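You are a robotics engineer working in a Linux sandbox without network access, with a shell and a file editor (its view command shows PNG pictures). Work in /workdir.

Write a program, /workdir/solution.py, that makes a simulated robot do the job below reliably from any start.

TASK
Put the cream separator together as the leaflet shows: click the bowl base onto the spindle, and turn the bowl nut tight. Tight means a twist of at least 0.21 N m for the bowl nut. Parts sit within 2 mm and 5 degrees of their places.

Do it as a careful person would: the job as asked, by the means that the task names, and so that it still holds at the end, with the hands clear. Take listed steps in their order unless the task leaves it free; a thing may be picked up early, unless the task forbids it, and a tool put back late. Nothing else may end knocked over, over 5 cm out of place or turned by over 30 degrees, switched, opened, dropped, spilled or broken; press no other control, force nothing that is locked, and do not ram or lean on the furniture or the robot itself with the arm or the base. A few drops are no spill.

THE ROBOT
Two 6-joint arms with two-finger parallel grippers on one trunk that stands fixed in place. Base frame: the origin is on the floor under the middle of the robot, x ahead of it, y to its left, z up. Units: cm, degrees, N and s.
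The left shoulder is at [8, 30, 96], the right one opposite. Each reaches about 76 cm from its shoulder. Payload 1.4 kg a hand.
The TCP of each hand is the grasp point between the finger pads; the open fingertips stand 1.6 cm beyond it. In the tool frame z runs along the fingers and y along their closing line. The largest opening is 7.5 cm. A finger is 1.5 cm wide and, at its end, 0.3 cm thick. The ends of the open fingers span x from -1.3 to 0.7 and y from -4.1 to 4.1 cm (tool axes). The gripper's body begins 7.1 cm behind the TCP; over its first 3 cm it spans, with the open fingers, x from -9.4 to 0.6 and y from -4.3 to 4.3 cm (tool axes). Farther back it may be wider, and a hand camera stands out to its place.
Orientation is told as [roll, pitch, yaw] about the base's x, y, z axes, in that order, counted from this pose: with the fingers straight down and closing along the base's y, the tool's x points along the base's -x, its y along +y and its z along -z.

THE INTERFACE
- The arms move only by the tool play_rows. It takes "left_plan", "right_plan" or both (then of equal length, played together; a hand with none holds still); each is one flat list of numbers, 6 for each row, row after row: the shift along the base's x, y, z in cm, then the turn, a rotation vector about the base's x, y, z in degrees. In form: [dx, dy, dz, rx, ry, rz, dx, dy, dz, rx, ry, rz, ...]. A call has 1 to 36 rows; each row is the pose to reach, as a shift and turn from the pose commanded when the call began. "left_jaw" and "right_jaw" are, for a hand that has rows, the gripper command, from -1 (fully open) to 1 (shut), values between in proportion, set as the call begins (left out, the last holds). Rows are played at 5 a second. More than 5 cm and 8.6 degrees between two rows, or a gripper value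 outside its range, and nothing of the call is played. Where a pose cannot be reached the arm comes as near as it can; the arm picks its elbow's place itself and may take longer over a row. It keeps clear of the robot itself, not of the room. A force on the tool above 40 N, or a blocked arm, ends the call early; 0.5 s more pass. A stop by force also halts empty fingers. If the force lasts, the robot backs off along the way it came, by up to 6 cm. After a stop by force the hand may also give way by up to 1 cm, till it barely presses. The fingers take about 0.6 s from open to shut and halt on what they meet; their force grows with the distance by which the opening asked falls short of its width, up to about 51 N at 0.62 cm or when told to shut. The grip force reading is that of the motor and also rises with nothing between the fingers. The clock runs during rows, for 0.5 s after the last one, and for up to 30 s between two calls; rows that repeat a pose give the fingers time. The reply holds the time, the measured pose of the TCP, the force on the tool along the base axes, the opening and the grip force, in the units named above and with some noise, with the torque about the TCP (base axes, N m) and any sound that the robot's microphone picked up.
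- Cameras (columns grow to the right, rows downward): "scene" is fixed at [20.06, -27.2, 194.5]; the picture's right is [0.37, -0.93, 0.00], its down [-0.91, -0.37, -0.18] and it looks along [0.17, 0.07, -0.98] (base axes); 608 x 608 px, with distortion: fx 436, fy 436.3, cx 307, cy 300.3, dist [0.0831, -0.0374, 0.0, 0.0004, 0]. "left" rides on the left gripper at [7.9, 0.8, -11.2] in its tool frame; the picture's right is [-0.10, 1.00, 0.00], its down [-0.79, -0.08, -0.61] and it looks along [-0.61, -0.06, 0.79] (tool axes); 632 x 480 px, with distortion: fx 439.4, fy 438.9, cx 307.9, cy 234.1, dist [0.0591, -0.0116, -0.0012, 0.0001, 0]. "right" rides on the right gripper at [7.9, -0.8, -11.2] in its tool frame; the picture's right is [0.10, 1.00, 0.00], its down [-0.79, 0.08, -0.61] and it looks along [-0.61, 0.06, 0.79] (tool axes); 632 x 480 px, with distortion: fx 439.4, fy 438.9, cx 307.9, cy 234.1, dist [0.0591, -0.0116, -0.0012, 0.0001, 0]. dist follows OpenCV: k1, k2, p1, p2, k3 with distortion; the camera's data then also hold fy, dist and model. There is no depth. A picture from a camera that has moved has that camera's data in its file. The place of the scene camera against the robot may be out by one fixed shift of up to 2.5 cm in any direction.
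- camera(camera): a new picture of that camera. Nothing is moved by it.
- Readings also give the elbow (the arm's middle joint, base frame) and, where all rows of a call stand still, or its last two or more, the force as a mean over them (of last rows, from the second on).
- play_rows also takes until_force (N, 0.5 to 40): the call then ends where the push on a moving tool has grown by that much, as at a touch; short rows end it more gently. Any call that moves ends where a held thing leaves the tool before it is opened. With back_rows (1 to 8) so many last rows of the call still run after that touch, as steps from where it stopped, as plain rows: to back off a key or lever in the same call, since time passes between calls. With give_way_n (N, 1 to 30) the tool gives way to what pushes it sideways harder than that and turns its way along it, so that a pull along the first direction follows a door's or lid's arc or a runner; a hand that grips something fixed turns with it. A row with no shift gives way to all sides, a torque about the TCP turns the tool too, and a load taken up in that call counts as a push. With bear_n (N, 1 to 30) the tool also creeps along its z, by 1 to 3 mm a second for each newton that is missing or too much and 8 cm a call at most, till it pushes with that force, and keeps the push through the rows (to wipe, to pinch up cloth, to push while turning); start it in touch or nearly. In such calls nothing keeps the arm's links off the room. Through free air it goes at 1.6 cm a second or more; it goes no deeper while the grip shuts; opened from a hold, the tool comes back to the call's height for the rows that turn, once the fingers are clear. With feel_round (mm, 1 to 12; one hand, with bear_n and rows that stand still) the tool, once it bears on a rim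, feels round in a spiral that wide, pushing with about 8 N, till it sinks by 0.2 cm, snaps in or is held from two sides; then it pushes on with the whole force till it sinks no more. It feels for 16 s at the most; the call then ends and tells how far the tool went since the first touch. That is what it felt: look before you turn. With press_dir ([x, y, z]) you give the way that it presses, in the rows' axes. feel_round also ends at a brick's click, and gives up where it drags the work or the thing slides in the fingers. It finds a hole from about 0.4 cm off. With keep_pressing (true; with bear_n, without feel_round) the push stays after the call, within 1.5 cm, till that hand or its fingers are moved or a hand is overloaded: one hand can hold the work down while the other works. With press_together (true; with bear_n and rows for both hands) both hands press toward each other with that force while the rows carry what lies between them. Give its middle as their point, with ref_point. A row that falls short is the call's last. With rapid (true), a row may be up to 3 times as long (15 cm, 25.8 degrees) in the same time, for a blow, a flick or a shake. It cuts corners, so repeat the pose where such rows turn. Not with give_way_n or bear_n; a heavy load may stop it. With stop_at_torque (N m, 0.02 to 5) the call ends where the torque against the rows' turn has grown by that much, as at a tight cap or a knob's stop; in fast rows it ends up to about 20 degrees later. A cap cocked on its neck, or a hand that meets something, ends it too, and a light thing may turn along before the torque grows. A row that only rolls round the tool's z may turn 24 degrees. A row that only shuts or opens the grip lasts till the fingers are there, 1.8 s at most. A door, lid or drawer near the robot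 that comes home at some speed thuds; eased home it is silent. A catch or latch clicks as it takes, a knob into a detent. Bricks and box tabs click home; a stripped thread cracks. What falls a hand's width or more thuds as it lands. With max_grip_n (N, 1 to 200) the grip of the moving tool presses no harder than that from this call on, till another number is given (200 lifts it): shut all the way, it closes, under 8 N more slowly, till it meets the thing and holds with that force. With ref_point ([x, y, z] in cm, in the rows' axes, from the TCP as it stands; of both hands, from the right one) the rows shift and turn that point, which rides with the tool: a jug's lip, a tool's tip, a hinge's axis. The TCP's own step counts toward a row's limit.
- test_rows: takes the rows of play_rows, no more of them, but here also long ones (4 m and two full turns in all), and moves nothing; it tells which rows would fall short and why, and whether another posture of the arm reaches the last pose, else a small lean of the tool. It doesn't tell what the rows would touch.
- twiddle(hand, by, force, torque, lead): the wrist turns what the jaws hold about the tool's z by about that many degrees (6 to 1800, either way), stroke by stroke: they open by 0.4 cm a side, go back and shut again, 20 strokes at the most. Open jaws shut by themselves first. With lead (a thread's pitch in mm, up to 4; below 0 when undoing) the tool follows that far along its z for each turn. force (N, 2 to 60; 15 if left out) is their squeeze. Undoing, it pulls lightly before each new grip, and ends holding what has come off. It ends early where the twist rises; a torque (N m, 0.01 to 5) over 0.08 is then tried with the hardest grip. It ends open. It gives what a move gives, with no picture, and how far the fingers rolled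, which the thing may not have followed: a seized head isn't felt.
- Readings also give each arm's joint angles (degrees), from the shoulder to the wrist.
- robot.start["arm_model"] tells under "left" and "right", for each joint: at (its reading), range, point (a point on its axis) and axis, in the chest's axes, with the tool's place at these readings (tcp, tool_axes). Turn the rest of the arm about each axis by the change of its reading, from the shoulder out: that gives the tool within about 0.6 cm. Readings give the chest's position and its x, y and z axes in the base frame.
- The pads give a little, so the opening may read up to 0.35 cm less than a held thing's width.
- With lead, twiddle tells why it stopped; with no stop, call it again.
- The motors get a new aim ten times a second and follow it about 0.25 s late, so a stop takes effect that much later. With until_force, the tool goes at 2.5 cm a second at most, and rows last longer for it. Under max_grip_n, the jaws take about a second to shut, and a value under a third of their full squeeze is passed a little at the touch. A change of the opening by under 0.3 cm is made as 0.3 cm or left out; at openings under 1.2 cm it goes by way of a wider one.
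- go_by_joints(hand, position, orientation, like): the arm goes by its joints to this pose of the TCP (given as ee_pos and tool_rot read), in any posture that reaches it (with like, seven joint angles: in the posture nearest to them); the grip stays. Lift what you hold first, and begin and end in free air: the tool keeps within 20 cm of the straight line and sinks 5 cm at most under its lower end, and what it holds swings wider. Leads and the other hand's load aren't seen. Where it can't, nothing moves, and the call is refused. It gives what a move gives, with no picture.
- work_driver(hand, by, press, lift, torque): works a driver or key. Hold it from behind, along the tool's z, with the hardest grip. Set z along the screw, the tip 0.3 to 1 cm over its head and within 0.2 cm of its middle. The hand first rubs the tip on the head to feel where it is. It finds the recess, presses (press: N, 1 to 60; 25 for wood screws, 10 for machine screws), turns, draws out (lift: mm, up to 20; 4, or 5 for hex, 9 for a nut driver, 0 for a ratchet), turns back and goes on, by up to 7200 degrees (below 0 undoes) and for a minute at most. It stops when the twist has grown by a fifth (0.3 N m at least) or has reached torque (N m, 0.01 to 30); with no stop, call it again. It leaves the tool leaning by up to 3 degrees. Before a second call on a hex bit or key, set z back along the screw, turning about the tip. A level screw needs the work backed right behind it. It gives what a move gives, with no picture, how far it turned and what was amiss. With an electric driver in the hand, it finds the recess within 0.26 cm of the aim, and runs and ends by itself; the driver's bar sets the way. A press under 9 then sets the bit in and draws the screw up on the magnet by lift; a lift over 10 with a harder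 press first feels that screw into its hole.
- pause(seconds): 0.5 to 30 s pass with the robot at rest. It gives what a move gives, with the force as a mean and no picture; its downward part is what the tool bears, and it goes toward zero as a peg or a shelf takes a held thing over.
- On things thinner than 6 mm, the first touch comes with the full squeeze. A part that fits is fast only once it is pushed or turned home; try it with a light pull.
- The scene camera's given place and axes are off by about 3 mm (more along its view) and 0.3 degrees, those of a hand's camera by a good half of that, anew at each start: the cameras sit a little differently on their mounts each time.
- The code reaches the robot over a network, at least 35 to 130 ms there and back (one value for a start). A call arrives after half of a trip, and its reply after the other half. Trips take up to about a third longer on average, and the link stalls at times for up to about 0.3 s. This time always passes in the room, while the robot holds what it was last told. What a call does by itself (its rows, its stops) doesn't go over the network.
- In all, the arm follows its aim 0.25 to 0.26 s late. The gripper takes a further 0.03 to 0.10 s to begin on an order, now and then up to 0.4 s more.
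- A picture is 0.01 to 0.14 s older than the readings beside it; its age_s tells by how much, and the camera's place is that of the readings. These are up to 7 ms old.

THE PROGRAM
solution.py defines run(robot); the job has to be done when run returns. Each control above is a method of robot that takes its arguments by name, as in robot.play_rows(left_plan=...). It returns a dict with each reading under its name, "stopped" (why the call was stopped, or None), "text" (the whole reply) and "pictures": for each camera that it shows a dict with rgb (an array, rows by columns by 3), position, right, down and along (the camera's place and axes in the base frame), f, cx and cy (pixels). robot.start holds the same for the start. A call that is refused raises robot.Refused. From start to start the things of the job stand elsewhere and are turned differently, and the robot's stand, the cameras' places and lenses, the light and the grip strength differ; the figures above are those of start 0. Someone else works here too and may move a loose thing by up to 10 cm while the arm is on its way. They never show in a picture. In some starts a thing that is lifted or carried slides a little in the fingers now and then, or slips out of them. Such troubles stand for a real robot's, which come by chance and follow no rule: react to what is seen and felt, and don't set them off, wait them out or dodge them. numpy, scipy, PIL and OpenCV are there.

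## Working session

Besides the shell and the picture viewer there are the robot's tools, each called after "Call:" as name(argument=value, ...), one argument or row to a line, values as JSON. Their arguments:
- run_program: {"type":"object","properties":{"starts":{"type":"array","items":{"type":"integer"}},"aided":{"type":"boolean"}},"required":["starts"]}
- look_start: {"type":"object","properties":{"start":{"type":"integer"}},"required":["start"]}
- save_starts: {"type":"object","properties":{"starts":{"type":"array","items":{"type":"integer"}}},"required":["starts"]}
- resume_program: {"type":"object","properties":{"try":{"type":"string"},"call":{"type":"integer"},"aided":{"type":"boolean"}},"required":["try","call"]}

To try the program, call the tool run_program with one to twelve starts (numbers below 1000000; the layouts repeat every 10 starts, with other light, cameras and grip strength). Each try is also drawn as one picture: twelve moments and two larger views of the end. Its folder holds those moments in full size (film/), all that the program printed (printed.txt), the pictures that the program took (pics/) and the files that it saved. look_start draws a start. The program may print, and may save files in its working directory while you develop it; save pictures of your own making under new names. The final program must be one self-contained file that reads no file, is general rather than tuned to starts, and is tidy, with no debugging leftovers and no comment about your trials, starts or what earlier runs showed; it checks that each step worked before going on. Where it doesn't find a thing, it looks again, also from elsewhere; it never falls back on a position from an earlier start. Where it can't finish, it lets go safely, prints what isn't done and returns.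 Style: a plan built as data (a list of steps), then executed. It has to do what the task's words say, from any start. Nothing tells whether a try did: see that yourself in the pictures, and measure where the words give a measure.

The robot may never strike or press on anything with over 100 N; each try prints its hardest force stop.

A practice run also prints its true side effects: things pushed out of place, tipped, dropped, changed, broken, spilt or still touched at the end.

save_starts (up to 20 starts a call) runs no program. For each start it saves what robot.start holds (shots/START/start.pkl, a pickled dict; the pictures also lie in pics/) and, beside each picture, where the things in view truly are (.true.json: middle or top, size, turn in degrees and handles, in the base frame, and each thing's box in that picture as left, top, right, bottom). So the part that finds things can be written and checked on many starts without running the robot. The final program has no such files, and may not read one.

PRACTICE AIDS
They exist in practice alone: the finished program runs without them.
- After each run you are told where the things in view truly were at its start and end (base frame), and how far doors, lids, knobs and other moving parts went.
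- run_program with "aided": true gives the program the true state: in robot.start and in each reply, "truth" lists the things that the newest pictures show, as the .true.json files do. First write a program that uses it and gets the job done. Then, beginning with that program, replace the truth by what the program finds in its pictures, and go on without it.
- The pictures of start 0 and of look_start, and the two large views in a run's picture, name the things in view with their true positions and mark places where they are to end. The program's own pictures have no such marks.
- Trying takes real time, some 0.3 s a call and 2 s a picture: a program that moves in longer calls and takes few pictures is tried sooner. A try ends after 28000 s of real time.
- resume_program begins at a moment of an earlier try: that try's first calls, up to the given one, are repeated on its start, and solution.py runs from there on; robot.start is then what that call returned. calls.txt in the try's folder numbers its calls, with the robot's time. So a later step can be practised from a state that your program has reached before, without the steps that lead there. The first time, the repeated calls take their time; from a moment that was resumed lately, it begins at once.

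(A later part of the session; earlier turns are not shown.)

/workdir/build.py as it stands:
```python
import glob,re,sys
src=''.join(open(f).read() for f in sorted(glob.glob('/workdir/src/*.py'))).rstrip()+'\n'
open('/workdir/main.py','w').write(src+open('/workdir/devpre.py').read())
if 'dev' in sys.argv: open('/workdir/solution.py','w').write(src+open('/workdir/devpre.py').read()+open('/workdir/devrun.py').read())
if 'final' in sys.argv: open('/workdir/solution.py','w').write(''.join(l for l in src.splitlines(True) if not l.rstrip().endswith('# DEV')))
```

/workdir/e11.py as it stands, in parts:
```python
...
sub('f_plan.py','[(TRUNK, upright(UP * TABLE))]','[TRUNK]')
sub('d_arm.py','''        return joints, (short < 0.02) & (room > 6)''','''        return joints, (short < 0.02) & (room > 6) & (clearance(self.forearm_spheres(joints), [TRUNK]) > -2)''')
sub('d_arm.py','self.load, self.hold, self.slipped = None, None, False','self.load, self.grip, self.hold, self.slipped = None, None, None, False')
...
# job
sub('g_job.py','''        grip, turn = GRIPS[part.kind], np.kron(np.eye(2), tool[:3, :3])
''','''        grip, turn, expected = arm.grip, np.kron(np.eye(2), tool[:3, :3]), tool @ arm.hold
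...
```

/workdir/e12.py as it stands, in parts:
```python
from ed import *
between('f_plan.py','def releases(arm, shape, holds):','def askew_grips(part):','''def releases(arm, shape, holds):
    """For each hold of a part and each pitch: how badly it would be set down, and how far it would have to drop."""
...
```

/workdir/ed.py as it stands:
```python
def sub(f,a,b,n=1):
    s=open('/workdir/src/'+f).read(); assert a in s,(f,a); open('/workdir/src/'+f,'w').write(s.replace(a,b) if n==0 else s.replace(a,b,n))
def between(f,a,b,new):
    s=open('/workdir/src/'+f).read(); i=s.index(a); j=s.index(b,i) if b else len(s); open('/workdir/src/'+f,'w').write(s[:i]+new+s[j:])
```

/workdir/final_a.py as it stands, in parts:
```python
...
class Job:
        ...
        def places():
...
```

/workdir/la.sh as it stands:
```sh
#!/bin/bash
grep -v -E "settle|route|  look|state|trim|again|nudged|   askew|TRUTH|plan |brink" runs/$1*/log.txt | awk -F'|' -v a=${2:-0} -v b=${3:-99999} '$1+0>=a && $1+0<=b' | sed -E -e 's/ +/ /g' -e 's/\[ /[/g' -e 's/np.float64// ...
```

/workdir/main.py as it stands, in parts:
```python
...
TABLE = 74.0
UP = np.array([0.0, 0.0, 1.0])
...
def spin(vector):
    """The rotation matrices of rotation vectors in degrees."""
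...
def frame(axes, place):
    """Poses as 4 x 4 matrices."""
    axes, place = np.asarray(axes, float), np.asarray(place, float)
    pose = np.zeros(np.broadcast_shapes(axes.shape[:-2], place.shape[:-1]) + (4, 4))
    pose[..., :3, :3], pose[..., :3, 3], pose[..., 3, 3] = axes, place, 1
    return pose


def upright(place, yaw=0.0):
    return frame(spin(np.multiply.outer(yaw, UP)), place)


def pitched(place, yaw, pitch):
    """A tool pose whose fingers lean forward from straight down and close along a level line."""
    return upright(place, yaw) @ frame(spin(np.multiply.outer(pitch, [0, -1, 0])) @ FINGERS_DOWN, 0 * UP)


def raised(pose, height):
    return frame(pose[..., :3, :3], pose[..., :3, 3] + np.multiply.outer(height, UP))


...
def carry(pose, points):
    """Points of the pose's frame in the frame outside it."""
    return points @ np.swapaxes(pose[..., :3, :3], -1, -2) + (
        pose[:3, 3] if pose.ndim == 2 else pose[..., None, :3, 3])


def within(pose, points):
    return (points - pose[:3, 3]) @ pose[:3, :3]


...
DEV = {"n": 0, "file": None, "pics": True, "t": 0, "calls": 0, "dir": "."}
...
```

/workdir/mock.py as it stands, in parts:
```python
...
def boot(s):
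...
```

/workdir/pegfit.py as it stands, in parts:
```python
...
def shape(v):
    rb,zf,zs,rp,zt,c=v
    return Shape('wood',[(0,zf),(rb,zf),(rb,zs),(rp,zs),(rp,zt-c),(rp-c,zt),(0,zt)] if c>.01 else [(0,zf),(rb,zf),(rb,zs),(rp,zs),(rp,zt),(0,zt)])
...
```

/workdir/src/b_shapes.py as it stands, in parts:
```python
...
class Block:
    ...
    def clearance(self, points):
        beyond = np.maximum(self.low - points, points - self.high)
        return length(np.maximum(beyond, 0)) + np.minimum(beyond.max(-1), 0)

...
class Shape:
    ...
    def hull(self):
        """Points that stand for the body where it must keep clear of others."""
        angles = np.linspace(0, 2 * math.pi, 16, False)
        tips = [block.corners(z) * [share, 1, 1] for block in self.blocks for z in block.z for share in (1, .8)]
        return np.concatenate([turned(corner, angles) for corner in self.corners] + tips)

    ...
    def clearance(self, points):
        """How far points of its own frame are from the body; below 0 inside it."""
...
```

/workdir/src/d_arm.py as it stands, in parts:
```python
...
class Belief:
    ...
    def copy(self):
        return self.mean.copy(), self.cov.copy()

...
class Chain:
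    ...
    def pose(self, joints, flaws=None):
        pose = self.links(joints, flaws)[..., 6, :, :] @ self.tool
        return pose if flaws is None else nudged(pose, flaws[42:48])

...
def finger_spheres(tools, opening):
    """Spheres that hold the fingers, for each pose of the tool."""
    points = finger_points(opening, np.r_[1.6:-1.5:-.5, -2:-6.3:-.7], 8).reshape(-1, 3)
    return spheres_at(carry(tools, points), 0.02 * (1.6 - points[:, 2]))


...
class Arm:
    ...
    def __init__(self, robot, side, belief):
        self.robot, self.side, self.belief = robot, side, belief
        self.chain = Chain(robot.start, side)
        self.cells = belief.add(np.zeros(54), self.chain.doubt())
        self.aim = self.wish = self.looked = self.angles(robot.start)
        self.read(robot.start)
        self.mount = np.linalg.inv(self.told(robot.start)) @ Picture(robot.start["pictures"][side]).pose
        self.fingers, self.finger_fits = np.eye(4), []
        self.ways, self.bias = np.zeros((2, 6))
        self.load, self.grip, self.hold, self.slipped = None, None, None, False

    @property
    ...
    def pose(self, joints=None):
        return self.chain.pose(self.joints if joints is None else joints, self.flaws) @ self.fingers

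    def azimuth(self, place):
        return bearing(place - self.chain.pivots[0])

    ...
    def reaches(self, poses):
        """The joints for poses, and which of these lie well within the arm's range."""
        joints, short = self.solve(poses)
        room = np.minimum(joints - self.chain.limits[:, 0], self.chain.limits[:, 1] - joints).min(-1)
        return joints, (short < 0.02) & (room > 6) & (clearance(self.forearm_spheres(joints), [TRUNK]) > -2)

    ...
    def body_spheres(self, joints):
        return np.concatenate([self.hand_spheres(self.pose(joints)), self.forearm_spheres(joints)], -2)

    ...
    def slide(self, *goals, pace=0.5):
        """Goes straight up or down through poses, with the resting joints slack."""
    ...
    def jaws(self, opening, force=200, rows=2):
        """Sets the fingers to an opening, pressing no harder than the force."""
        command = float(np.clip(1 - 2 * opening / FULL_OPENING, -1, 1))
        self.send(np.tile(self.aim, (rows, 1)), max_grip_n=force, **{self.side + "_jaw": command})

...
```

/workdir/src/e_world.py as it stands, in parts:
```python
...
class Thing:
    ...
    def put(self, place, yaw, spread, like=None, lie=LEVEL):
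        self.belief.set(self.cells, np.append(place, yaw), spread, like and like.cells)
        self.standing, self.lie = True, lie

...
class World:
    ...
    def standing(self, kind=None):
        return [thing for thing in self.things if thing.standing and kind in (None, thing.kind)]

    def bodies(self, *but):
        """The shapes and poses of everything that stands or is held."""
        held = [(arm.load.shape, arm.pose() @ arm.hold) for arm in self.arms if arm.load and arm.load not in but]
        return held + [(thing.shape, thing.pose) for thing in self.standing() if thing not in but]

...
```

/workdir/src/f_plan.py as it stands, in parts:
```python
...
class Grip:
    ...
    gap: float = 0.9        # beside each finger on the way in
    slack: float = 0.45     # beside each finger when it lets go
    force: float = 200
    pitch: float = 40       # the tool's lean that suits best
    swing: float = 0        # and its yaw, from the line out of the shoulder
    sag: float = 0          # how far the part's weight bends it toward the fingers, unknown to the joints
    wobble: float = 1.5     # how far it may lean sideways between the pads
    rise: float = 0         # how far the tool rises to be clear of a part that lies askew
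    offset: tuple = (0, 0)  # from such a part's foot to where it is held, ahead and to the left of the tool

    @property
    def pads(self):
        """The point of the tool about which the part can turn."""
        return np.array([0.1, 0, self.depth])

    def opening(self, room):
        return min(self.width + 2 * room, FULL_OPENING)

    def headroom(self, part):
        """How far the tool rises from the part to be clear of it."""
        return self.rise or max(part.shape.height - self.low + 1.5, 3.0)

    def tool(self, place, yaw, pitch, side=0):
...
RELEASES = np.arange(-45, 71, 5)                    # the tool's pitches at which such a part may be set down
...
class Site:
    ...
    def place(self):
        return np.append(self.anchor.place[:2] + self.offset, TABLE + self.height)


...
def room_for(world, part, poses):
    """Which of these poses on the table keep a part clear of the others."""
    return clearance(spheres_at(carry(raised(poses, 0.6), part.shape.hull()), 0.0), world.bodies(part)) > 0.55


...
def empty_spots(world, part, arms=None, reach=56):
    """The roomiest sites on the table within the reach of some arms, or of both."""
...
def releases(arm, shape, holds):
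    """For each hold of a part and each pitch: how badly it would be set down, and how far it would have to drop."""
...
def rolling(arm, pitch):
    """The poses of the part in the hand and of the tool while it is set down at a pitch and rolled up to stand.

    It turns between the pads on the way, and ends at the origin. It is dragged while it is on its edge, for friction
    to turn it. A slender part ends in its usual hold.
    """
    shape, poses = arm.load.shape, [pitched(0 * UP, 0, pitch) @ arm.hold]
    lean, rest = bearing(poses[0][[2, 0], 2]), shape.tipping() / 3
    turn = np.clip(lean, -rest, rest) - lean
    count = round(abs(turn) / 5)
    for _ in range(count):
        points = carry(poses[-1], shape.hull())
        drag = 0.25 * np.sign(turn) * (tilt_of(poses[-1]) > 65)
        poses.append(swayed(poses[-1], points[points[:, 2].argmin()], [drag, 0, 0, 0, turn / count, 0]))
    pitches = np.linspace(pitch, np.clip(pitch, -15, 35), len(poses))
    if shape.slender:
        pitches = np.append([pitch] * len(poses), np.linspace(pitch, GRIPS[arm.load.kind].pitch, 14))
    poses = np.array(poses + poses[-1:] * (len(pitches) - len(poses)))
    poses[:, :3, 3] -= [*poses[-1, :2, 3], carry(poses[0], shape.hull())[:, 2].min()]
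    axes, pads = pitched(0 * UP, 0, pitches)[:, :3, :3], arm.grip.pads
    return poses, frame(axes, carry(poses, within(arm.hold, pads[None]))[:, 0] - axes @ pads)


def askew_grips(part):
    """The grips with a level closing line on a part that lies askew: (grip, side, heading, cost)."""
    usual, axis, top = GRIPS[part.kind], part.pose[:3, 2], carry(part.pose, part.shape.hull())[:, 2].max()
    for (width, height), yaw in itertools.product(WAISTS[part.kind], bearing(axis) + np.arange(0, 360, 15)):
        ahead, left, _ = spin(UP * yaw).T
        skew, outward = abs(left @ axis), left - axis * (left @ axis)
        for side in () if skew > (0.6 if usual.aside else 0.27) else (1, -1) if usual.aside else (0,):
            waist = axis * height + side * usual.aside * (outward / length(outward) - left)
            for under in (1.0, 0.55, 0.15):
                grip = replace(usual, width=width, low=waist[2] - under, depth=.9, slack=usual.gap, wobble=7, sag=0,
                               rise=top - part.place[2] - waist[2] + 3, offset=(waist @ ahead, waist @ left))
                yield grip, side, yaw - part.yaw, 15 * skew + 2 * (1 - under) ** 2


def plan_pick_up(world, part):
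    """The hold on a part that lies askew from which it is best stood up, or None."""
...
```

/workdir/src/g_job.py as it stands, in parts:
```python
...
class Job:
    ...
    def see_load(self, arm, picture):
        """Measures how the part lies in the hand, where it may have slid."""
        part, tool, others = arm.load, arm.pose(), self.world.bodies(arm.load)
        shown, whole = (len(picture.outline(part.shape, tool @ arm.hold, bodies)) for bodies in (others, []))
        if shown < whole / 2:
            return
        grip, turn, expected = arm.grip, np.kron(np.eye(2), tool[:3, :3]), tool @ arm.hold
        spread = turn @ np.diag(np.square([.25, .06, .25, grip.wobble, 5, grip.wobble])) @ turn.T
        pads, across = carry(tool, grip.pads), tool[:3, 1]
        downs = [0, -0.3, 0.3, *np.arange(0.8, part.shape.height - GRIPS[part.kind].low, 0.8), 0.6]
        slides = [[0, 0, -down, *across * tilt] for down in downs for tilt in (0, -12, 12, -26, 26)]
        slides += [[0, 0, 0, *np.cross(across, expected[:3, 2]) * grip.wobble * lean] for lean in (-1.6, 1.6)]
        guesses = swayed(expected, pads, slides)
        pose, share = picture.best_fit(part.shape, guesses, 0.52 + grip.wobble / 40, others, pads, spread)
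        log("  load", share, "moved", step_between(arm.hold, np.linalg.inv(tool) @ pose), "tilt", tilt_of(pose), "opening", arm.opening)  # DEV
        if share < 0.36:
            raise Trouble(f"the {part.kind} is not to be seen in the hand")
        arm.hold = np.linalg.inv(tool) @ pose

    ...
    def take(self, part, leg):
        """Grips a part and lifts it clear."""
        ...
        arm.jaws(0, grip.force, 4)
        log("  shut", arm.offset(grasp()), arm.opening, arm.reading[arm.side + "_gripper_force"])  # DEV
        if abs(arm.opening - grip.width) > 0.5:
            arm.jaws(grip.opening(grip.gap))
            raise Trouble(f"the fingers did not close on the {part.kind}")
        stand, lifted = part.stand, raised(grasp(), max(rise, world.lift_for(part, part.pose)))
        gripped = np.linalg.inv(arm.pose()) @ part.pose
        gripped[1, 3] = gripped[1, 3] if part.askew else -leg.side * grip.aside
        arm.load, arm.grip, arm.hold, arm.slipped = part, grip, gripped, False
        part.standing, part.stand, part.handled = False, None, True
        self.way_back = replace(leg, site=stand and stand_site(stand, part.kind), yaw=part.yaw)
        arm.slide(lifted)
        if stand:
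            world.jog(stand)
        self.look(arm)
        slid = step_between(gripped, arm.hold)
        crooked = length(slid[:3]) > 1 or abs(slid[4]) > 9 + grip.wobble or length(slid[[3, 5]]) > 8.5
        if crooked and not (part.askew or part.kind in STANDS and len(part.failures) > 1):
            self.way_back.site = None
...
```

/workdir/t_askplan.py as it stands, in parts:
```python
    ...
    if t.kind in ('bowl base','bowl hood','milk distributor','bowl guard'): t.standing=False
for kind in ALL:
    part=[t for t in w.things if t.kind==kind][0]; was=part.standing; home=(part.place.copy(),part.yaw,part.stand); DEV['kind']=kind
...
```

```bash
cd /workdir; python3 build.py; (OMP_NUM_THREADS=1 python3 t_askplan.py 20 > m1.txt 2>&1 &) ; OMP_NUM_THREADS=1 timeout 570 python3 t_askplan.py 25 > m2.txt 2>&1; cut -c1-200 m1.txt | head -26; echo; cut -c1-200 m2.txt | head -26
```

```text
bowl base         tilt 105 at [32. 14.] rel   87 | 2.0s l w1.6 p20 c7.0 | 0.5s rel p-45 lean 39 drop 0.0 cost 4.8 at [32. 22.] None
bowl base         tilt 105 at [ 37. -44.] rel  -42 | 2.2s r w1.6 p-10 c2.5 | 1.0s rel p70 lean 25 drop 0.0 cost 2.8 at [ 40. -48.] None TROUBLE a move was refused: row [[-0.4  0.4 -1.   1.8  1.7  0.8]
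 [-0.5  0.4 -1.   1.8  1.7  0.8]
 [ 0.   0.   0.  -0.  -0.  -0. ]
 [ 0.   0.   0.  -0.  -0.  -0. ]
 [ 0.   0.   0.  -0.  -0.  -0. ]
 [-0.3  0.7  0.8 33.9  1.4 -3. ]
 [ 0.   0.   0.  -0.  -0.  -0. ]
 [ 1.2 -0.9  1.4 -2.6 -2.7 -0.4]]
milk distributor  tilt 105 at [ 41. -41.] rel -173 | 1.4s r w2.4 p30 c3.3 | 0.6s rel p-45 lean 29 drop 0.0 cost 3.3 at [ 32. -38.] None TROUBLE a move was refused: row [[ 0.3 -0.4 -1.  -1.6 -1.5  0.5]
 [ 0.3 -0.4 -1.  -1.7 -1.4  0.5]
 [ 0.   0.   0.  -0.   0.  -0. ]
 [ 0.   0.   0.  -0.   0.  -0. ]
 [ 0.   0.   0.  -0.   0.  -0. ]
 [ 0.1 -0.2  0.5 -8.4 -4.  -0.3]
 [-0.  -0.1  0.4 -8.3 -4.  -0.3]
 [-0.2  0.1  0.3 -8.1 -3.9 -0.2]
 [ 0.   0.   0.  -0.   0.  -0. ]
 [-0.2  0.5  0.9  1.8  0.5 -0.3]]
milk distributor  tilt 105 at [ 39. -31.] rel -105 | 1.1s r w2.4 p-30 c1.1 | 0.8s rel p55 lean 19 drop 0.0 cost 1.8 at [ 40. -50.] None TROUBLE a move was refused: row [[-1.   0.6 -1.2  1.7  2.7 -0.5]
 [-1.   0.6 -1.1  1.6  2.7 -0.5]
 [ 0.   0.   0.  -0.  -0.  -0. ]
 [ 0.   0.   0.  -0.  -0.  -0. ]
 [ 0.   0.   0.  -0.  -0.  -0. ]
 [ 0.2 -0.2  0.7 -0.7 18.9  1.5]
 [ 0.   0.   0.   0.  -0.  -0. ]

bowl base         tilt 105 at [ 44. -26.] rel   52 | 2.4s r w1.6 p10 c5.9 | 0.7s rel p65 lean 50 drop 0.0 cost 6.7 at [ 52. -28.] None
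bowl base         tilt 105 at [55. 10.] rel    4 | 1.5s l w1.6 p30 c16.5 | 0.7s rel p70 lean 66 drop 0.0 cost 10.9 at [50. 34.] None
milk distributor  tilt 105 at [ 43. -15.] rel  105 | 1.2s r w2.4 p40 c1.9 | 0.8s rel p-45 lean 19 drop 0.0 cost 2.5 at [ 42. -24.] None TROUBLE a move was refused: row [[-0.1  0.3 -1.   1.7 -0.2 -0.7]
 [-0.1  0.3 -1.   1.7 -0.2 -0.7]
 [ 0.   0.   0.   0.  -0.   0. ]
 [ 0.   0.   0.   0.  -0.   0. ]
 [ 0.   0.   0.   0.  -0.   0. ]
 [-0.2 -0.3  0.9 28.4 -1.8  0.9]
 [ 0.   0.   0.   0.   0.  -0. ]
 [ 0.4 -0.5  1.2 -1.9 -1.2  0.3]]
milk distributor  tilt 105 at [ 46. -23.] rel -154 | 0.8s r w2.4 p40 c2.0 | 0.8s rel p-45 lean 19 drop 0.0 cost 2.5 at [ 42. -24.] None TROUBLE a move was refused: row [[-0.1  0.3 -1.   1.7 -0.2 -0.7]
 [-0.1  0.3 -1.   1.7 -0.2 -0.7]
 [ 0.   0.   0.  -0.   0.  -0. ]
 [ 0.   0.   0.  -0.   0.  -0. ]
 [ 0.   0.   0.  -0.   0.  -0. ]
 [-0.2 -0.3  0.9 28.4 -1.8  0.9]
 [ 0.   0.   0.  -0.   0.   0. ]
 [ 0.4 -0.5  1.2 -1.9 -1.2  0.3]]
cone disc         tilt 180 at [ 40. -44.] rel   84 | 1.8s r w5.0 p50 c19.6 | 0.6s rel p-40 lean 89 drop 0.0 cost 19.4 at [ 42. -16.] None
cone disc         tilt 180 at [ 42. -10.] rel -144 | 3.7s r w5.0 p50 c19.6 | 0.6s rel p-40 lean 89 drop 0.0 cost 19.5 at [ 42. -16.] None
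top disc          tilt 109 at [ 49. -39.] rel  -91 | 1.0s r w3.1 p-30 c2.2 | 0.9s rel p50 lean 29 drop 0.0 cost 2.3 at [ 42. -50.] None
top disc          tilt 109 at [ 49. -49.] rel  111 | 1.4s r w3.1 p40 c2.3 | 1.0s rel p-45 lean 23 drop 0.0 cost 3.3 at [ 42. -16.] None TROUBLE a move was refused: row [[  0.   -0.3  -1.   -1.3  -0.9 
 [  0.   -0.3  -1.   -1.3  -0.9   0.7]
 [  0.    0.    0.    0.    0.   -0. ]
 [  0.    0.    0.    0.    0.   -0. ]
 [  0.    0.    0.    0.    0.   -0. ]
```

```bash
cd /workdir; python3 - <<'EOF'
from ed import *
sub('f_plan.py','''    pitches = np.linspace(pitch, np.clip(pitch, -15, 35), len(poses))
''','''    pitches = np.linspace(pitch, np.clip(np.clip(pitch, -15, 35), pitch - 2 * count, pitch + 2 * count), len(poses))
''')
EOF
python3 build.py; sed -i "s/for kind in ALL:/for kind in list(ALL)[:8]:/" t_askplan.py; (OMP_NUM_THREADS=1 python3 t_askplan.py 20 > m1.txt 2>&1 &) ; OMP_NUM_THREADS=1 timeout 570 python3 t_askplan.py 25 > m2.txt 2>&1; sleep 5; cut -c1-170 m1.txt | head -40; echo; cut -c1-170 m2.txt | head -40
```

```text
bowl base         tilt 105 at [32. 14.] rel   87 | 2.1s l w1.6 p20 c7.0 | 0.6s rel p-45 lean 39 drop 0.0 cost 4.8 at [32. 22.] None
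bowl base         tilt 105 at [ 37. -44.] rel  -42 | 2.2s r w1.6 p-10 c2.5 | 1.0s rel p70 lean 25 drop 0.0 cost 2.9 at [ 40. -48.] None
milk distributor  tilt 105 at [ 41. -41.] rel -173 | 1.2s r w2.4 p30 c3.3 | 0.7s rel p-45 lean 29 drop 0.0 cost 3.3 at [ 32. -38.] None
milk distributor  tilt 105 at [ 39. -31.] rel -105 | 1.2s r w2.4 p-30 c1.1 | 1.1s rel p55 lean 19 drop 0.0 cost 1.8 at [ 40. -50.] None
cone disc         tilt 180 at [ 46. -43.] rel   30 | 3.3s r w5.0 p-30 c19.6 | 3.0s rel p20 lean 130 drop 0.0 cost 35.8 at [ 40. -50.] None
cone disc         tilt 180 at [ 44. -44.] rel   -4 | 4.5s r w5.0 p-30 c19.6 | 3.0s rel p20 lean 129 drop 0.0 cost 35.8 at [ 40. -50.] None
top disc          tilt 109 at [ 39. -30.] rel   -5 | 1.6s r w5.0 p20 c12.2 | 1.1s rel p55 lean 74 drop 0.0 cost 13.9 at [ 40. -50.] None
top disc          tilt 109 at [ 31. -49.] rel   97 | 1.5s r w5.0 p-30 c2.2 | 1.4s rel p45 lean 33 drop 0.0 cost 3.7 at [ 40. -50.] None
top disc          tilt 180 at [ 46. -16.] rel -106 | 6.9s l w5.0 p60 c17.8 | TROUBLE there is no room to set the top disc down
top disc          tilt 180 at [47.  0.] rel  -21 | 2.7s r w5.0 p50 c18.7 | 0.6s rel p-40 lean 89 drop 0.0 cost 18.5 at [ 32. -46.] None
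bowl hood         tilt  90 at [ 34. -38.] rel -155 | 2.2s r w6.3 p20 c3.1 | 0.8s rel p-45 lean 24 drop 0.0 cost 2.8 at [ 32. -38.] None
bowl hood         tilt  90 at [36. 10.] rel   32 | 2.2s l w4.0 p-30 c0.6 | 1.6s rel p55 lean 4 drop 0.0 cost 1.2 at [32. 14.] None
bowl hood         tilt 111 at [35.  7.] rel  -29 | 2.1s l w6.3 p-10 c4.5 | 1.2s rel p60 lean 40 drop 0.0 cost 5.5 at [32. 22.] None
bowl hood         tilt 111 at [ 31. -40.] rel  164 | 2.1s r w6.3 p10 c7.9 | 0.6s rel p-45 lean 55 drop 0.0 cost 7.9 at [ 32. -38.] None
bowl hood         tilt 180 at [39. 12.] rel  -76 | 6.4s r w6.3 p60 c13.9 | 0.7s rel p-45 lean 74 drop 0.0 cost 13.1 at [ 32. -38.] None
bowl hood         tilt 180 at [ 34. -44.] rel  101 | 8.1s r w6.3 p60 c13.9 | 0.7s rel p-45 lean 75 drop 0.0 cost 13.1 at [ 32. -38.] None
bowl nut          tilt  90 at [ 35. -34.] rel   31 | 1.2s r w3.2 p10 c7.2 | 0.8s rel p50 lean 50 drop 0.0 cost 6.6 at [ 38. -44.] None
bowl nut          tilt  90 at [43.  6.] rel   33 | 1.0s l w3.2 p-20 c3.0 | 1.0s rel p45 lean 24 drop 0.0 cost 2.7 at [32. 14.] None
milk float        tilt 145 at [49. -8.] rel  -61 | 1.2s r w5.2 p-10 c17.2 | 0.7s rel p55 lean 81 drop 0.0 cost 15.2 at [ 40. -50.] None
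milk float        tilt 145 at [32.  9.] rel   49 | 1.2s l w5.2 p40 c10.7 | 0.5s rel p-40 lean 64 drop 0.0 cost 9.9 at [32. 30.] None
milk float        tilt 180 at [ 35. -35.] rel -139 | 6.6s r w5.2 p50 c19.1 | TROUBLE there is no room to set the milk float down

bowl guard        tilt  20 at [ 37. -49.] rel  134 | 14.3s r w0.4 p40 c0.1 | 0.8s rel p20 lean 0 drop 0.0 cost 0.0 at [ 40. -48.] None

bowl base         tilt 105 at [ 44. -26.] rel   52 | 2.5s r w1.6 p10 c5.9 | 0.8s rel p65 lean 50 drop 0.0 cost 6.7 at [ 52. -28.] None
bowl base         tilt 105 at [55. 10.] rel    4 | 1.5s l w1.6 p30 c16.5 | 0.7s rel p70 lean 66 drop 0.0 cost 10.9 at [50. 34.] None
milk distributor  tilt 105 at [ 43. -15.] rel  105 | 1.3s r w2.4 p40 c1.9 | 1.0s rel p-45 lean 19 drop 0.0 cost 2.5 at [ 42. -24.] None
milk distributor  tilt 105 at [ 46. -23.] rel -154 | 0.9s r w2.4 p40 c2.0 | 1.1s rel p-45 lean 19 drop 0.0 cost 2.5 at [ 42. -24.] None
cone disc         tilt 180 at [ 40. -44.] rel   84 | 1.7s r w5.0 p50 c19.6 | 0.7s rel p-40 lean 89 drop 0.0 cost 19.4 at [ 42. -16.] None
cone disc         tilt 180 at [ 42. -10.] rel -144 | 3.7s r w5.0 p50 c19.6 | 0.7s rel p-40 lean 89 drop 0.0 cost 19.5 at [ 42. -16.] None
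top disc          tilt 109 at [ 49. -39.] rel  -91 | 1.0s r w3.1 p-30 c2.2 | 1.0s rel p50 lean 29 drop 0.0 cost 2.3 at [ 42. -50.] None
top disc          tilt 109 at [ 49. -49.] rel  111 | 1.5s r w3.1 p40 c2.3 | 1.3s rel p-40 lean 28 drop 0.0 cost 3.4 at [ 42. -24.] None
top disc          tilt 180 at [ 45. -30.] rel   43 | 4.4s r w5.0 p60 c17.6 | TROUBLE there is no room to set the top disc down
top disc          tilt 180 at [ 50. -23.] rel -140 | 6.5s r w5.0 p60 c17.6 | TROUBLE there is no room to set the top disc down
bowl hood         tilt  90 at [ 54. -22.] rel -177 | 2.5s r w6.3 p50 c1.0 | 1.5s rel p-30 lean 9 drop 0.0 cost 1.5 at [ 42. -24.] None
bowl hood         tilt  90 at [ 46. -33.] rel   46 | 2.3s r w6.3 p-10 c1.5 | 1.1s rel p55 lean 25 drop 0.0 cost 2.1 at [ 52. -28.] None
bowl hood         tilt 111 at [ 60. -34.] rel  160 | 2.4s r w6.3 p50 c1.6 | 1.1s rel p-45 lean 15 drop 0.0 cost 2.4 at [ 42. -16.] None
bowl hood         tilt 111 at [ 52. -31.] rel  112 | 2.7s r w6.3 p50 c1.6 | 1.3s rel p-45 lean 15 drop 0.0 cost 2.4 at [ 42. -16.] None
bowl hood         tilt 180 at [ 46. -10.] rel   33 | 9.9s r w6.3 p60 c13.8 | 0.6s rel p-45 lean 74 drop 0.0 cost 13.5 at [ 42. -16.] None
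bowl hood         tilt 180 at [ 40. -30.] rel   62 | 6.6s r w6.3 p60 c13.8 | 0.7s rel p-45 lean 74 drop 0.0 cost 13.5 at [ 42. -16.] None
bowl nut          tilt  90 at [ 43. -25.] rel   97 | 1.0s r w3.2 p-30 c0.9 | 1.1s rel p40 lean 20 drop 0.0 cost 1.8 at [ 42. -58.] None
bowl nut          tilt  90 at [ 54. -23.] rel  -19 | 1.4s r w3.2 p10 c7.2 | 0.6s rel p50 lean 50 drop 0.0 cost 6.5 at [ 42. -58.] None
milk float        tilt 145 at [59. 14.] rel  151 | 0.9s l w5.2 p40 c10.9 | 0.6s rel p-40 lean 64 drop 0.0 cost 10.4 at [42. 34.] None
milk float        tilt 145 at [ 45. -14.] rel -174 | 1.4s r w5.2 p50 c8.6 | 1.0s rel p-40 lean 54 drop 0.0 cost 8.4 at [ 42. -16.] None
milk float        tilt 180 at [ 59. -23.] rel   30 | 4.3s r w5.2 p50 c19.0 | 0.6s rel p-40 lean 89 drop 0.0 cost 18.9 at [ 42. -16.] None
milk float        tilt 180 at [ 52. -35.] rel -158 | 3.7s r w5.2 p50 c19.0 | 0.6s rel p-40 lean 89 drop 0.0 cost 18.9 at [ 42. -16.] None
tank stopper      tilt  85 at [ 54. -21.] rel  -18 | 0.8s  NO GRIP
tank stopper      tilt  85 at [ 49. -15.] rel -115 | 1.7s r w2.2 p-20 c1.1 | 1.7s rel p50 lean 15 drop 0.0 cost 1.0 at [ 42. -50.] None
```

```bash
cd /workdir; pkill -f t_askplan; cat > t_ask2.py <<'EOF'
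import mock,sys,time,pickle
from mock import *
s=int(sys.argv[1]); job,R,_=boot(s); w=job.world; rng=np.random.default_rng(s)
for t in w.standing():
    if t.kind in ('bowl base','bowl hood','milk distributor','bowl guard'): t.standing=False
for kind,xy in eval(sys.argv[2]):
    part=[t for t in w.things if t.kind==kind][0]; was=part.standing; home=(part.place.copy(),part.yaw,part.stand); DEV['kind']=kind
    axes=spin([0,180,0]); place=np.array([*xy,TABLE+part.shape.height])
    part.put(place,0,[.2,.2,.1,2],lie=frame(axes,0*UP)); part.stand=None; part.seen=True; part.failures=[]
    leg=plan_pick_up(w,part); print(kind,leg.arm.side,leg.pitch,leg.grip); mock.WIDTH=leg.grip.width
    job.take(part,leg); arm=leg.arm
    print('pads in part',within(arm.hold,arm.grip.pads[None]))
    costs,drops=releases(arm,part.shape,arm.hold); spots=empty_spots(w,part,[arm],46); print([s.place[:2] for s in spots])
    for cost,drop,pitch in sorted(zip(costs,drops,RELEASES))[:5]:
        poses,tools=rolling(arm,pitch)
        for site in spots:
            swings=np.arange(-120,121,15); places=upright(site.place,arm.azimuth(site.place)+swings); out=[]
            for end in (0,-1):
                T=places@tools[end]; j,ok=arm.reaches(np.stack([raised(T,h) for h in (0,1,4.5)],1))
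                out+=[ok.all(1).sum(),clearance(finger_spheres(T,leg.grip.opening(leg.grip.slack)),w.bodies(part)).max().round(2),clearance(arm.body_spheres(j[:,0]),w.bodies(part)).max().round(2),room_for(w,part,places@poses[end]).sum(),'|']
            print(pitch,round(cost,1),drop,out)
    arm.load=None; arm.jaws(7); arm.slide(raised(arm.pose(),8))
    part.put(home[0],home[1],[.1,.1,.03,2]); part.stand=home[2]; part.standing=was
EOF
(OMP_NUM_THREADS=1 python3 t_ask2.py 20 '[("cone disc",(46,-43)),("milk float",(35,-35))]' > m1.txt 2>&1 &) ; OMP_NUM_THREADS=1 python3 t_ask2.py 25 '[("top disc",(45,-30))]' > m2.txt 2>&1; sleep 25; cat m1.txt m2.txt | sed 's/np.int64//g; s/np.float64//g' | cut -c1-260
```

```text
cone disc right -30 Grip(width=4.96, low=(-0.7499999999997454), depth=0.9, aside=0, gap=0.9, slack=0.9, force=15, pitch=40, swing=0, sag=0, wobble=7, rise=(3.200000000002232), offset=((1.4141660955674944e-13), (-1.4141660955717013e-13)))
pads in part [[ 0.    0.   -0.16]]
[array([ 32.04, -46.  ]), array([ 32.04, -38.  ]), array([ 40.04, -50.  ])]
55 19.2 0.0 [(11), (1.62), (3.36), (17), '|', (13), (-0.01), (4.05), (17), '|']
55 19.2 0.0 [(11), (1.62), (3.44), (17), '|', (13), (-0.01), (4.37), (17), '|']
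55 19.2 0.0 [(13), (1.62), (3.16), (17), '|', (13), (-0.01), (4.05), (17), '|']
50 21.2 0.0 [(13), (1.61), (4.11), (17), '|', (13), (-0.01), (4.05), (17), '|']
50 21.2 0.0 [(13), (1.61), (4.04), (17), '|', (13), (-0.01), (4.37), (17), '|']
50 21.2 0.0 [(13), (1.61), (3.94), (17), '|', (13), (-0.01), (4.05), (17), '|']
45 23.2 0.0 [(13), (1.59), (4.84), (17), '|', (13), (-0.01), (4.05), (17), '|']
45 23.2 0.0 [(13), (1.59), (4.78), (17), '|', (13), (-0.01), (4.37), (17), '|']
45 23.2 0.0 [(13), (1.59), (4.33), (17), '|', (13), (-0.01), (4.05), (17), '|']
40 25.3 0.0 [(13), (1.56), (5.55), (17), '|', (13), (-0.01), (4.05), (17), '|']
40 25.3 0.0 [(13), (1.56), (5.13), (17), '|', (13), (-0.01), (4.37), (17), '|']
40 25.3 0.0 [(13), (1.56), (4.78), (17), '|', (13), (-0.01), (4.05), (17), '|']
35 27.6 0.0 [(15), (1.52), (6.25), (17), '|', (13), (-0.01), (4.05), (17), '|']
35 27.6 0.0 [(15), (1.52), (5.58), (17), '|', (13), (-0.01), (4.37), (17), '|']
35 27.6 0.0 [(15), (1.52), (5.58), (17), '|', (13), (-0.01), (4.05), (17), '|']
milk float right 50 Grip(width=5.18, low=(-0.8999999999995544), depth=0.9, aside=0, gap=0.7, slack=0.7, force=25, pitch=35, swing=0, sag=0, wobble=7, rise=(3.3500000000021406), offset=((-1.749941262826134e-13), (3.0309871774818685e-13)))
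pads in part [[ 0.    0.   -0.01]]
[array([ 32.04, -46.  ]), array([ 32.04, -38.  ]), array([ 40.04, -50.  ])]
-40 17.7 0.0 [(14), (0.96), (2.18), (17), '|', (17), (0.24), (5.64), (0), '|']
-40 17.7 0.0 [(17), (0.96), (2.18), (17), '|', (17), (0.24), (5.64), (0), '|']
-40 17.7 0.0 [(8), (0.96), (2.61), (17), '|', (17), (0.24), (5.64), (0), '|']
-35 19.6 0.0 [(17), (1.7), (3.26), (17), '|', (17), (0.24), (5.64), (0), '|']
-35 19.6 0.0 [(17), (1.7), (3.26), (17), '|', (17), (0.24), (5.64), (0), '|']
-35 19.6 0.0 [(10), (1.7), (3.26), (17), '|', (17), (0.24), (5.64), (0), '|']
-30 21.5 0.0 [(17), (1.75), (4.32), (17), '|', (17), (0.24), (5.64), (0), '|']
-30 21.5 0.0 [(17), (1.75), (4.32), (17), '|', (17), (0.24), (5.64), (0), '|']
-30 21.5 0.0 [(12), (1.75), (4.32), (17), '|', (17), (0.24), (5.64), (0), '|']
-25 23.5 0.0 [(17), (1.78), (5.33), (17), '|', (17), (0.24), (5.64), (0), '|']
-25 23.5 0.0 [(17), (1.78), (5.33), (17), '|', (17), (0.24), (5.64), (0), '|']
-25 23.5 0.0 [(12), (1.78), (5.1), (17), '|', (17), (0.24), (5.64), (0), '|']
-20 25.7 0.0 [(15), (1.79), (6.29), (17), '|', (17), (0.24), (5.64), (0), '|']
-20 25.7 0.0 [(15), (1.79), (6.29), (17), '|', (17), (0.24), (5.64), (0), '|']
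-20 25.7 0.0 [(15), (1.79), (6.29), (17), '|', (17), (0.24), (5.64), (0), '|']
top disc right 60 Grip(width=4.96, low=(-0.3499999999997454), depth=0.9, aside=0, gap=0.9, slack=0.9, force=200, pitch=40, swing=0, sag=0, wobble=7, rise=(3.200000000002232), offset=((-9.999664359042223e-14), (-1.7319926728446872e-13)))
pads in part [[ 0.   -0.   -0.52]]
[array([ 42.1, -50. ]), array([ 42.1, -24. ]), array([ 42.1, -16. ])]
-40 14.2 0.0 [(8), (0.72), (3.03), (17), '|', (14), (-0.45), (4.78), (17), '|']
-40 14.2 0.0 [(10), (0.72), (2.49), (17), '|', (17), (-0.45), (4.78), (17), '|']
-40 14.2 0.0 [(8), (0.72), (1.94), (17), '|', (17), (-0.45), (4.78), (17), '|']
-35 15.8 0.0 [(8), (1.49), (3.43), (17), '|', (14), (-0.44), (4.96), (17), '|']
-35 15.8 0.0 [(10), (1.49), (3.18), (17), '|', (17), (-0.44), (4.96), (17), '|']
-35 15.8 0.0 [(10), (1.49), (3.05), (17), '|', (17), (-0.44), (4.96), (17), '|']
-30 17.6 0.0 [(10), (1.55), (4.64), (17), '|', (14), (-0.44), (4.96), (17), '|']
-30 17.6 0.0 [(12), (1.55), (4.12), (17), '|', (17), (-0.44), (4.96), (17), '|']
-30 17.6 0.0 [(10), (1.55), (4.12), (17), '|', (17), (-0.44), (4.96), (17), '|']
-25 19.4 0.0 [(12), (1.63), (5.21), (17), '|', (14), (-0.47), (4.94), (17), '|']
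-25 19.4 0.0 [(17), (1.63), (5.19), (17), '|', (17), (-0.47), (4.94), (17), '|']
-25 19.4 0.0 [(14), (1.63), (5.19), (17), '|', (17), (-0.47), (4.94), (17), '|']
-20 21.3 0.0 [(12), (1.7), (6.2), (17), '|', (14), (-0.47), (4.94), (17), '|']
-20 21.3 0.0 [(15), (1.7), (6.2), (17), '|', (17), (-0.47), (4.94), (17), '|']
-20 21.3 0.0 [(15), (1.7), (5.25), (17), '|', (17), (-0.47), (4.94), (17), '|']
```

```bash
cd /workdir; grep -n "pads" src/*.py; python3 - <<'EOF'
from ed import *
sub('f_plan.py','''    offset: tuple = (0, 0)  # from such a part's foot to where it is held, ahead and to the left of the tool

    @property
    def pads(self):
        """The point of the tool about which the part can turn."""
        return np.array([0.1, 0, self.depth])
''','''    waist: float = 0        # the height on such a part's axis at which it is held
    offset: tuple = (0, 0)  # from its foot to there, ahead and to the left of the tool
''')
sub('f_plan.py','''                               rise=top - part.place[2] - waist[2] + 3, offset=(waist @ ahead, waist @ left))
                yield grip, side, yaw - part.yaw, 15 * skew + 2 * (1 - under) ** 2''','''                               rise=top - part.place[2] - waist[2] + 3, waist=height, offset=(waist @ ahead, waist @ left))
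                yield grip, side, yaw - part.yaw, 15 * skew + 10 * (1 - under) ** 2''')
sub('f_plan.py','''    poses[:, :3, 3] -= [*poses[-1, :2, 3], carry(poses[0], shape.hull())[:, 2].min()]
    axes, pads = pitched(0 * UP, 0, pitches)[:, :3, :3], arm.grip.pads
    return poses, frame(axes, carry(poses, within(arm.hold, pads[None]))[:, 0] - axes @ pads)
''','''    poses[:, :2, 3] -= poses[-1, :2, 3]
    poses = raised(poses, -carry(poses, shape.hull())[..., 2].min(-1))
    axes = pitched(0 * UP, 0, pitches)[:, :3, :3]
    tools = frame(axes, carry(poses, within(arm.hold, arm.pads[None]))[:, 0] - axes @ arm.pads)
    free = 1 + np.cumprod(clearance(finger_spheres(raised(tools[1:], TABLE), 0), []) > 0.1).sum()
    return poses[:free], tools[:free]
''')
sub('d_arm.py','''        self.load, self.grip, self.hold, self.slipped = None, None, None, False
''','''        self.load, self.grip, self.slipped = None, None, False
        self.hold, self.pads = None, None       # the load's pose in the tool frame, and the point about which it can turn
''')
sub('g_job.py','carry(tool, grip.pads)','carry(tool, arm.pads)')
sub('g_job.py','''        arm.load, arm.grip, arm.hold, arm.slipped = part, grip, gripped, False
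''','''        arm.load, arm.grip, arm.hold, arm.slipped = part, grip, gripped, False
        arm.pads = carry(gripped, UP * grip.waist) if part.askew else np.array([0.1, 0, grip.depth])
''')
EOF
python3 build.py; sed -i 's/arm.grip.pads/arm.pads/' t_ask2.py; sed -i "s/for kind in list(ALL)\[:8\]:/for kind in ['cone disc','top disc','milk float','tank stopper','bowl base']:/" t_askplan.py
(OMP_NUM_THREADS=1 python3 t_askplan.py 20 > m1.txt 2>&1 &) ; OMP_NUM_THREADS=1 timeout 570 python3 t_askplan.py 25 > m2.txt 2>&1; sleep 15; cut -c1-170 m1.txt | head -40; echo; cut -c1-170 m2.txt | head -40
```

```text
src/f_plan.py:6:    width: float            # of what lies between the pads
src/f_plan.py:16:    wobble: float = 1.5     # how far it may lean sideways between the pads
src/f_plan.py:21:    def pads(self):
src/f_plan.py:254:    It turns between the pads on the way, and ends at the origin. It is dragged while it is on its edge, for friction
src/f_plan.py:270:    axes, pads = pitched(0 * UP, 0, pitches)[:, :3, :3], arm.grip.pads
src/f_plan.py:271:    return poses, frame(axes, carry(poses, within(arm.hold, pads[None]))[:, 0] - axes @ pads)
src/g_job.py:212:        pads, across = carry(tool, grip.pads), tool[:3, 1]
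src/g_job.py:216:        guesses = swayed(expected, pads, slides)
src/g_job.py:217:        pose, share = picture.best_fit(part.shape, guesses, 0.52 + grip.wobble / 40, others, pads, spread)
src/g_job.py:314:        """Sets the part in the hand on the table and rolls it upright there, letting it turn between the pads."""
cone disc         tilt 180 at [32. 14.] rel  -92 | 3.2s l w5.0 p-30 c20.7 | 1.0s rel p55 lean 95 drop 0.0 cost 21.3 at [32. 14.] None
cone disc         tilt 180 at [ 37. -44.] rel  137 | 4.7s r w5.0 p50 c21.2 | 0.6s rel p-40 lean 89 drop 0.0 cost 18.5 at [ 32. -46.] None
top disc          tilt 109 at [ 41. -41.] rel -173 | 2.1s r w3.1 p40 c3.9 | 1.1s rel p-40 lean 28 drop 0.0 cost 3.0 at [ 32. -38.] None
top disc          tilt 109 at [ 39. -31.] rel -105 | 0.8s r w3.1 p-30 c2.5 | 1.1s rel p50 lean 28 drop 0.0 cost 2.5 at [ 40. -50.] None
top disc          tilt 180 at [ 46. -43.] rel   30 | 4.4s r w5.0 p50 c18.0 | 0.6s rel p-40 lean 90 drop 0.0 cost 18.8 at [ 32. -46.] None
top disc          tilt 180 at [ 44. -44.] rel   -4 | 5.8s r w5.0 p50 c18.0 | 0.5s rel p-40 lean 90 drop 0.0 cost 18.8 at [ 32. -46.] None
milk float        tilt 145 at [ 31. -49.] rel   97 | 0.9s r w5.2 p-30 c8.0 | 1.0s rel p55 lean 59 drop 0.0 cost 9.3 at [ 40. -50.] None
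milk float        tilt 145 at [47.  0.] rel  158 | 0.8s l w5.2 p40 c10.9 | 0.5s rel p-40 lean 64 drop 0.0 cost 9.9 at [32. 30.] None
milk float        tilt 180 at [ 31. -29.] rel   27 | 3.8s r w5.2 p-30 c19.9 | 0.7s rel p55 lean 94 drop 0.0 cost 20.1 at [ 40. -50.] None
milk float        tilt 180 at [ 34. -38.] rel   24 | 6.0s r w5.2 p50 c19.1 | 0.5s rel p-40 lean 90 drop 0.0 cost 18.1 at [ 32. -46.] None
tank stopper      tilt  85 at [36. 10.] rel   32 | 1.1s l w2.2 p-30 c1.8 | 1.8s rel p50 lean 4 drop 0.0 cost 1.1 at [32. 12.] None
tank stopper      tilt  85 at [35.  7.] rel  -29 | 0.9s l w2.2 p10 c3.3 | 1.2s rel p65 lean 30 drop 0.0 cost 3.5 at [32. 20.] None
bowl base         tilt 105 at [ 31. -40.] rel  164 | 2.0s r w1.6 p10 c9.3 | 0.7s rel p-45 lean 49 drop 0.0 cost 6.6 at [ 32. -38.] None
bowl base         tilt 105 at [39. 12.] rel  103 | 2.1s l w1.6 p30 c3.2 | 0.6s rel p-45 lean 29 drop 0.0 cost 3.3 at [32. 22.] None

cone disc         tilt 180 at [ 44. -26.] rel -127 | 4.2s r w5.0 p-30 c20.7 | 0.8s rel p55 lean 95 drop 0.0 cost 20.6 at [ 42. -50.] None
cone disc         tilt 180 at [55. 10.] rel -175 | 2.4s l w5.0 p40 c24.1 | 0.6s rel p-40 lean 99 drop 0.0 cost 22.7 at [42. 34.] None
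top disc          tilt 109 at [ 43. -15.] rel  105 | 2.2s r w3.1 p40 c2.3 | 1.4s rel p-40 lean 28 drop 0.0 cost 3.4 at [ 42. -24.] None
top disc          tilt 109 at [ 46. -23.] rel -154 | 1.9s r w3.1 p40 c2.3 | 1.3s rel p-40 lean 28 drop 0.0 cost 3.4 at [ 42. -24.] None
top disc          tilt 180 at [ 40. -44.] rel   84 | 3.8s r w5.0 p50 c18.0 | 0.7s rel p-40 lean 89 drop 0.0 cost 19.2 at [ 42. -16.] None
top disc          tilt 180 at [ 42. -10.] rel -144 | 6.7s r w5.0 p50 c18.0 | 0.7s rel p-40 lean 89 drop 0.0 cost 19.2 at [ 42. -16.] None
milk float        tilt 145 at [ 49. -39.] rel  -91 | 0.4s r w5.2 p-30 c14.4 | 0.7s rel p55 lean 61 drop 0.0 cost 9.5 at [ 42. -50.] None
milk float        tilt 145 at [ 49. -49.] rel  111 | 0.9s r w5.2 p50 c9.3 | 0.7s rel p-40 lean 54 drop 0.0 cost 8.2 at [ 42. -16.] None
milk float        tilt 180 at [ 50. -40.] rel -158 | 2.9s r w5.2 p50 c19.1 | 0.6s rel p-40 lean 89 drop 0.0 cost 18.5 at [ 42. -16.] None
milk float        tilt 180 at [ 45. -30.] rel   43 | 3.6s r w5.2 p50 c19.1 | 0.6s rel p-40 lean 89 drop 0.0 cost 18.5 at [ 42. -16.] None
tank stopper      tilt  85 at [ 54. -22.] rel -177 | 1.4s r w2.2 p40 c2.3 | 1.9s rel p-40 lean 4 drop 0.0 cost 1.7 at [ 42. -26.] None
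tank stopper      tilt  85 at [ 46. -33.] rel   46 | 1.3s r w2.2 p10 c3.3 | 1.0s rel p65 lean 30 drop 0.0 cost 3.1 at [ 42. -50.] None
bowl base         tilt 105 at [ 60. -34.] rel  160 | 2.4s r w1.6 p40 c1.9 | 0.9s rel p-45 lean 19 drop 0.0 cost 2.5 at [ 42. -24.] None
bowl base         tilt 105 at [ 52. -31.] rel  112 | 3.5s r w1.6 p40 c2.0 | 0.8s rel p-45 lean 19 drop 0.0 cost 2.5 at [ 42. -24.] None
```

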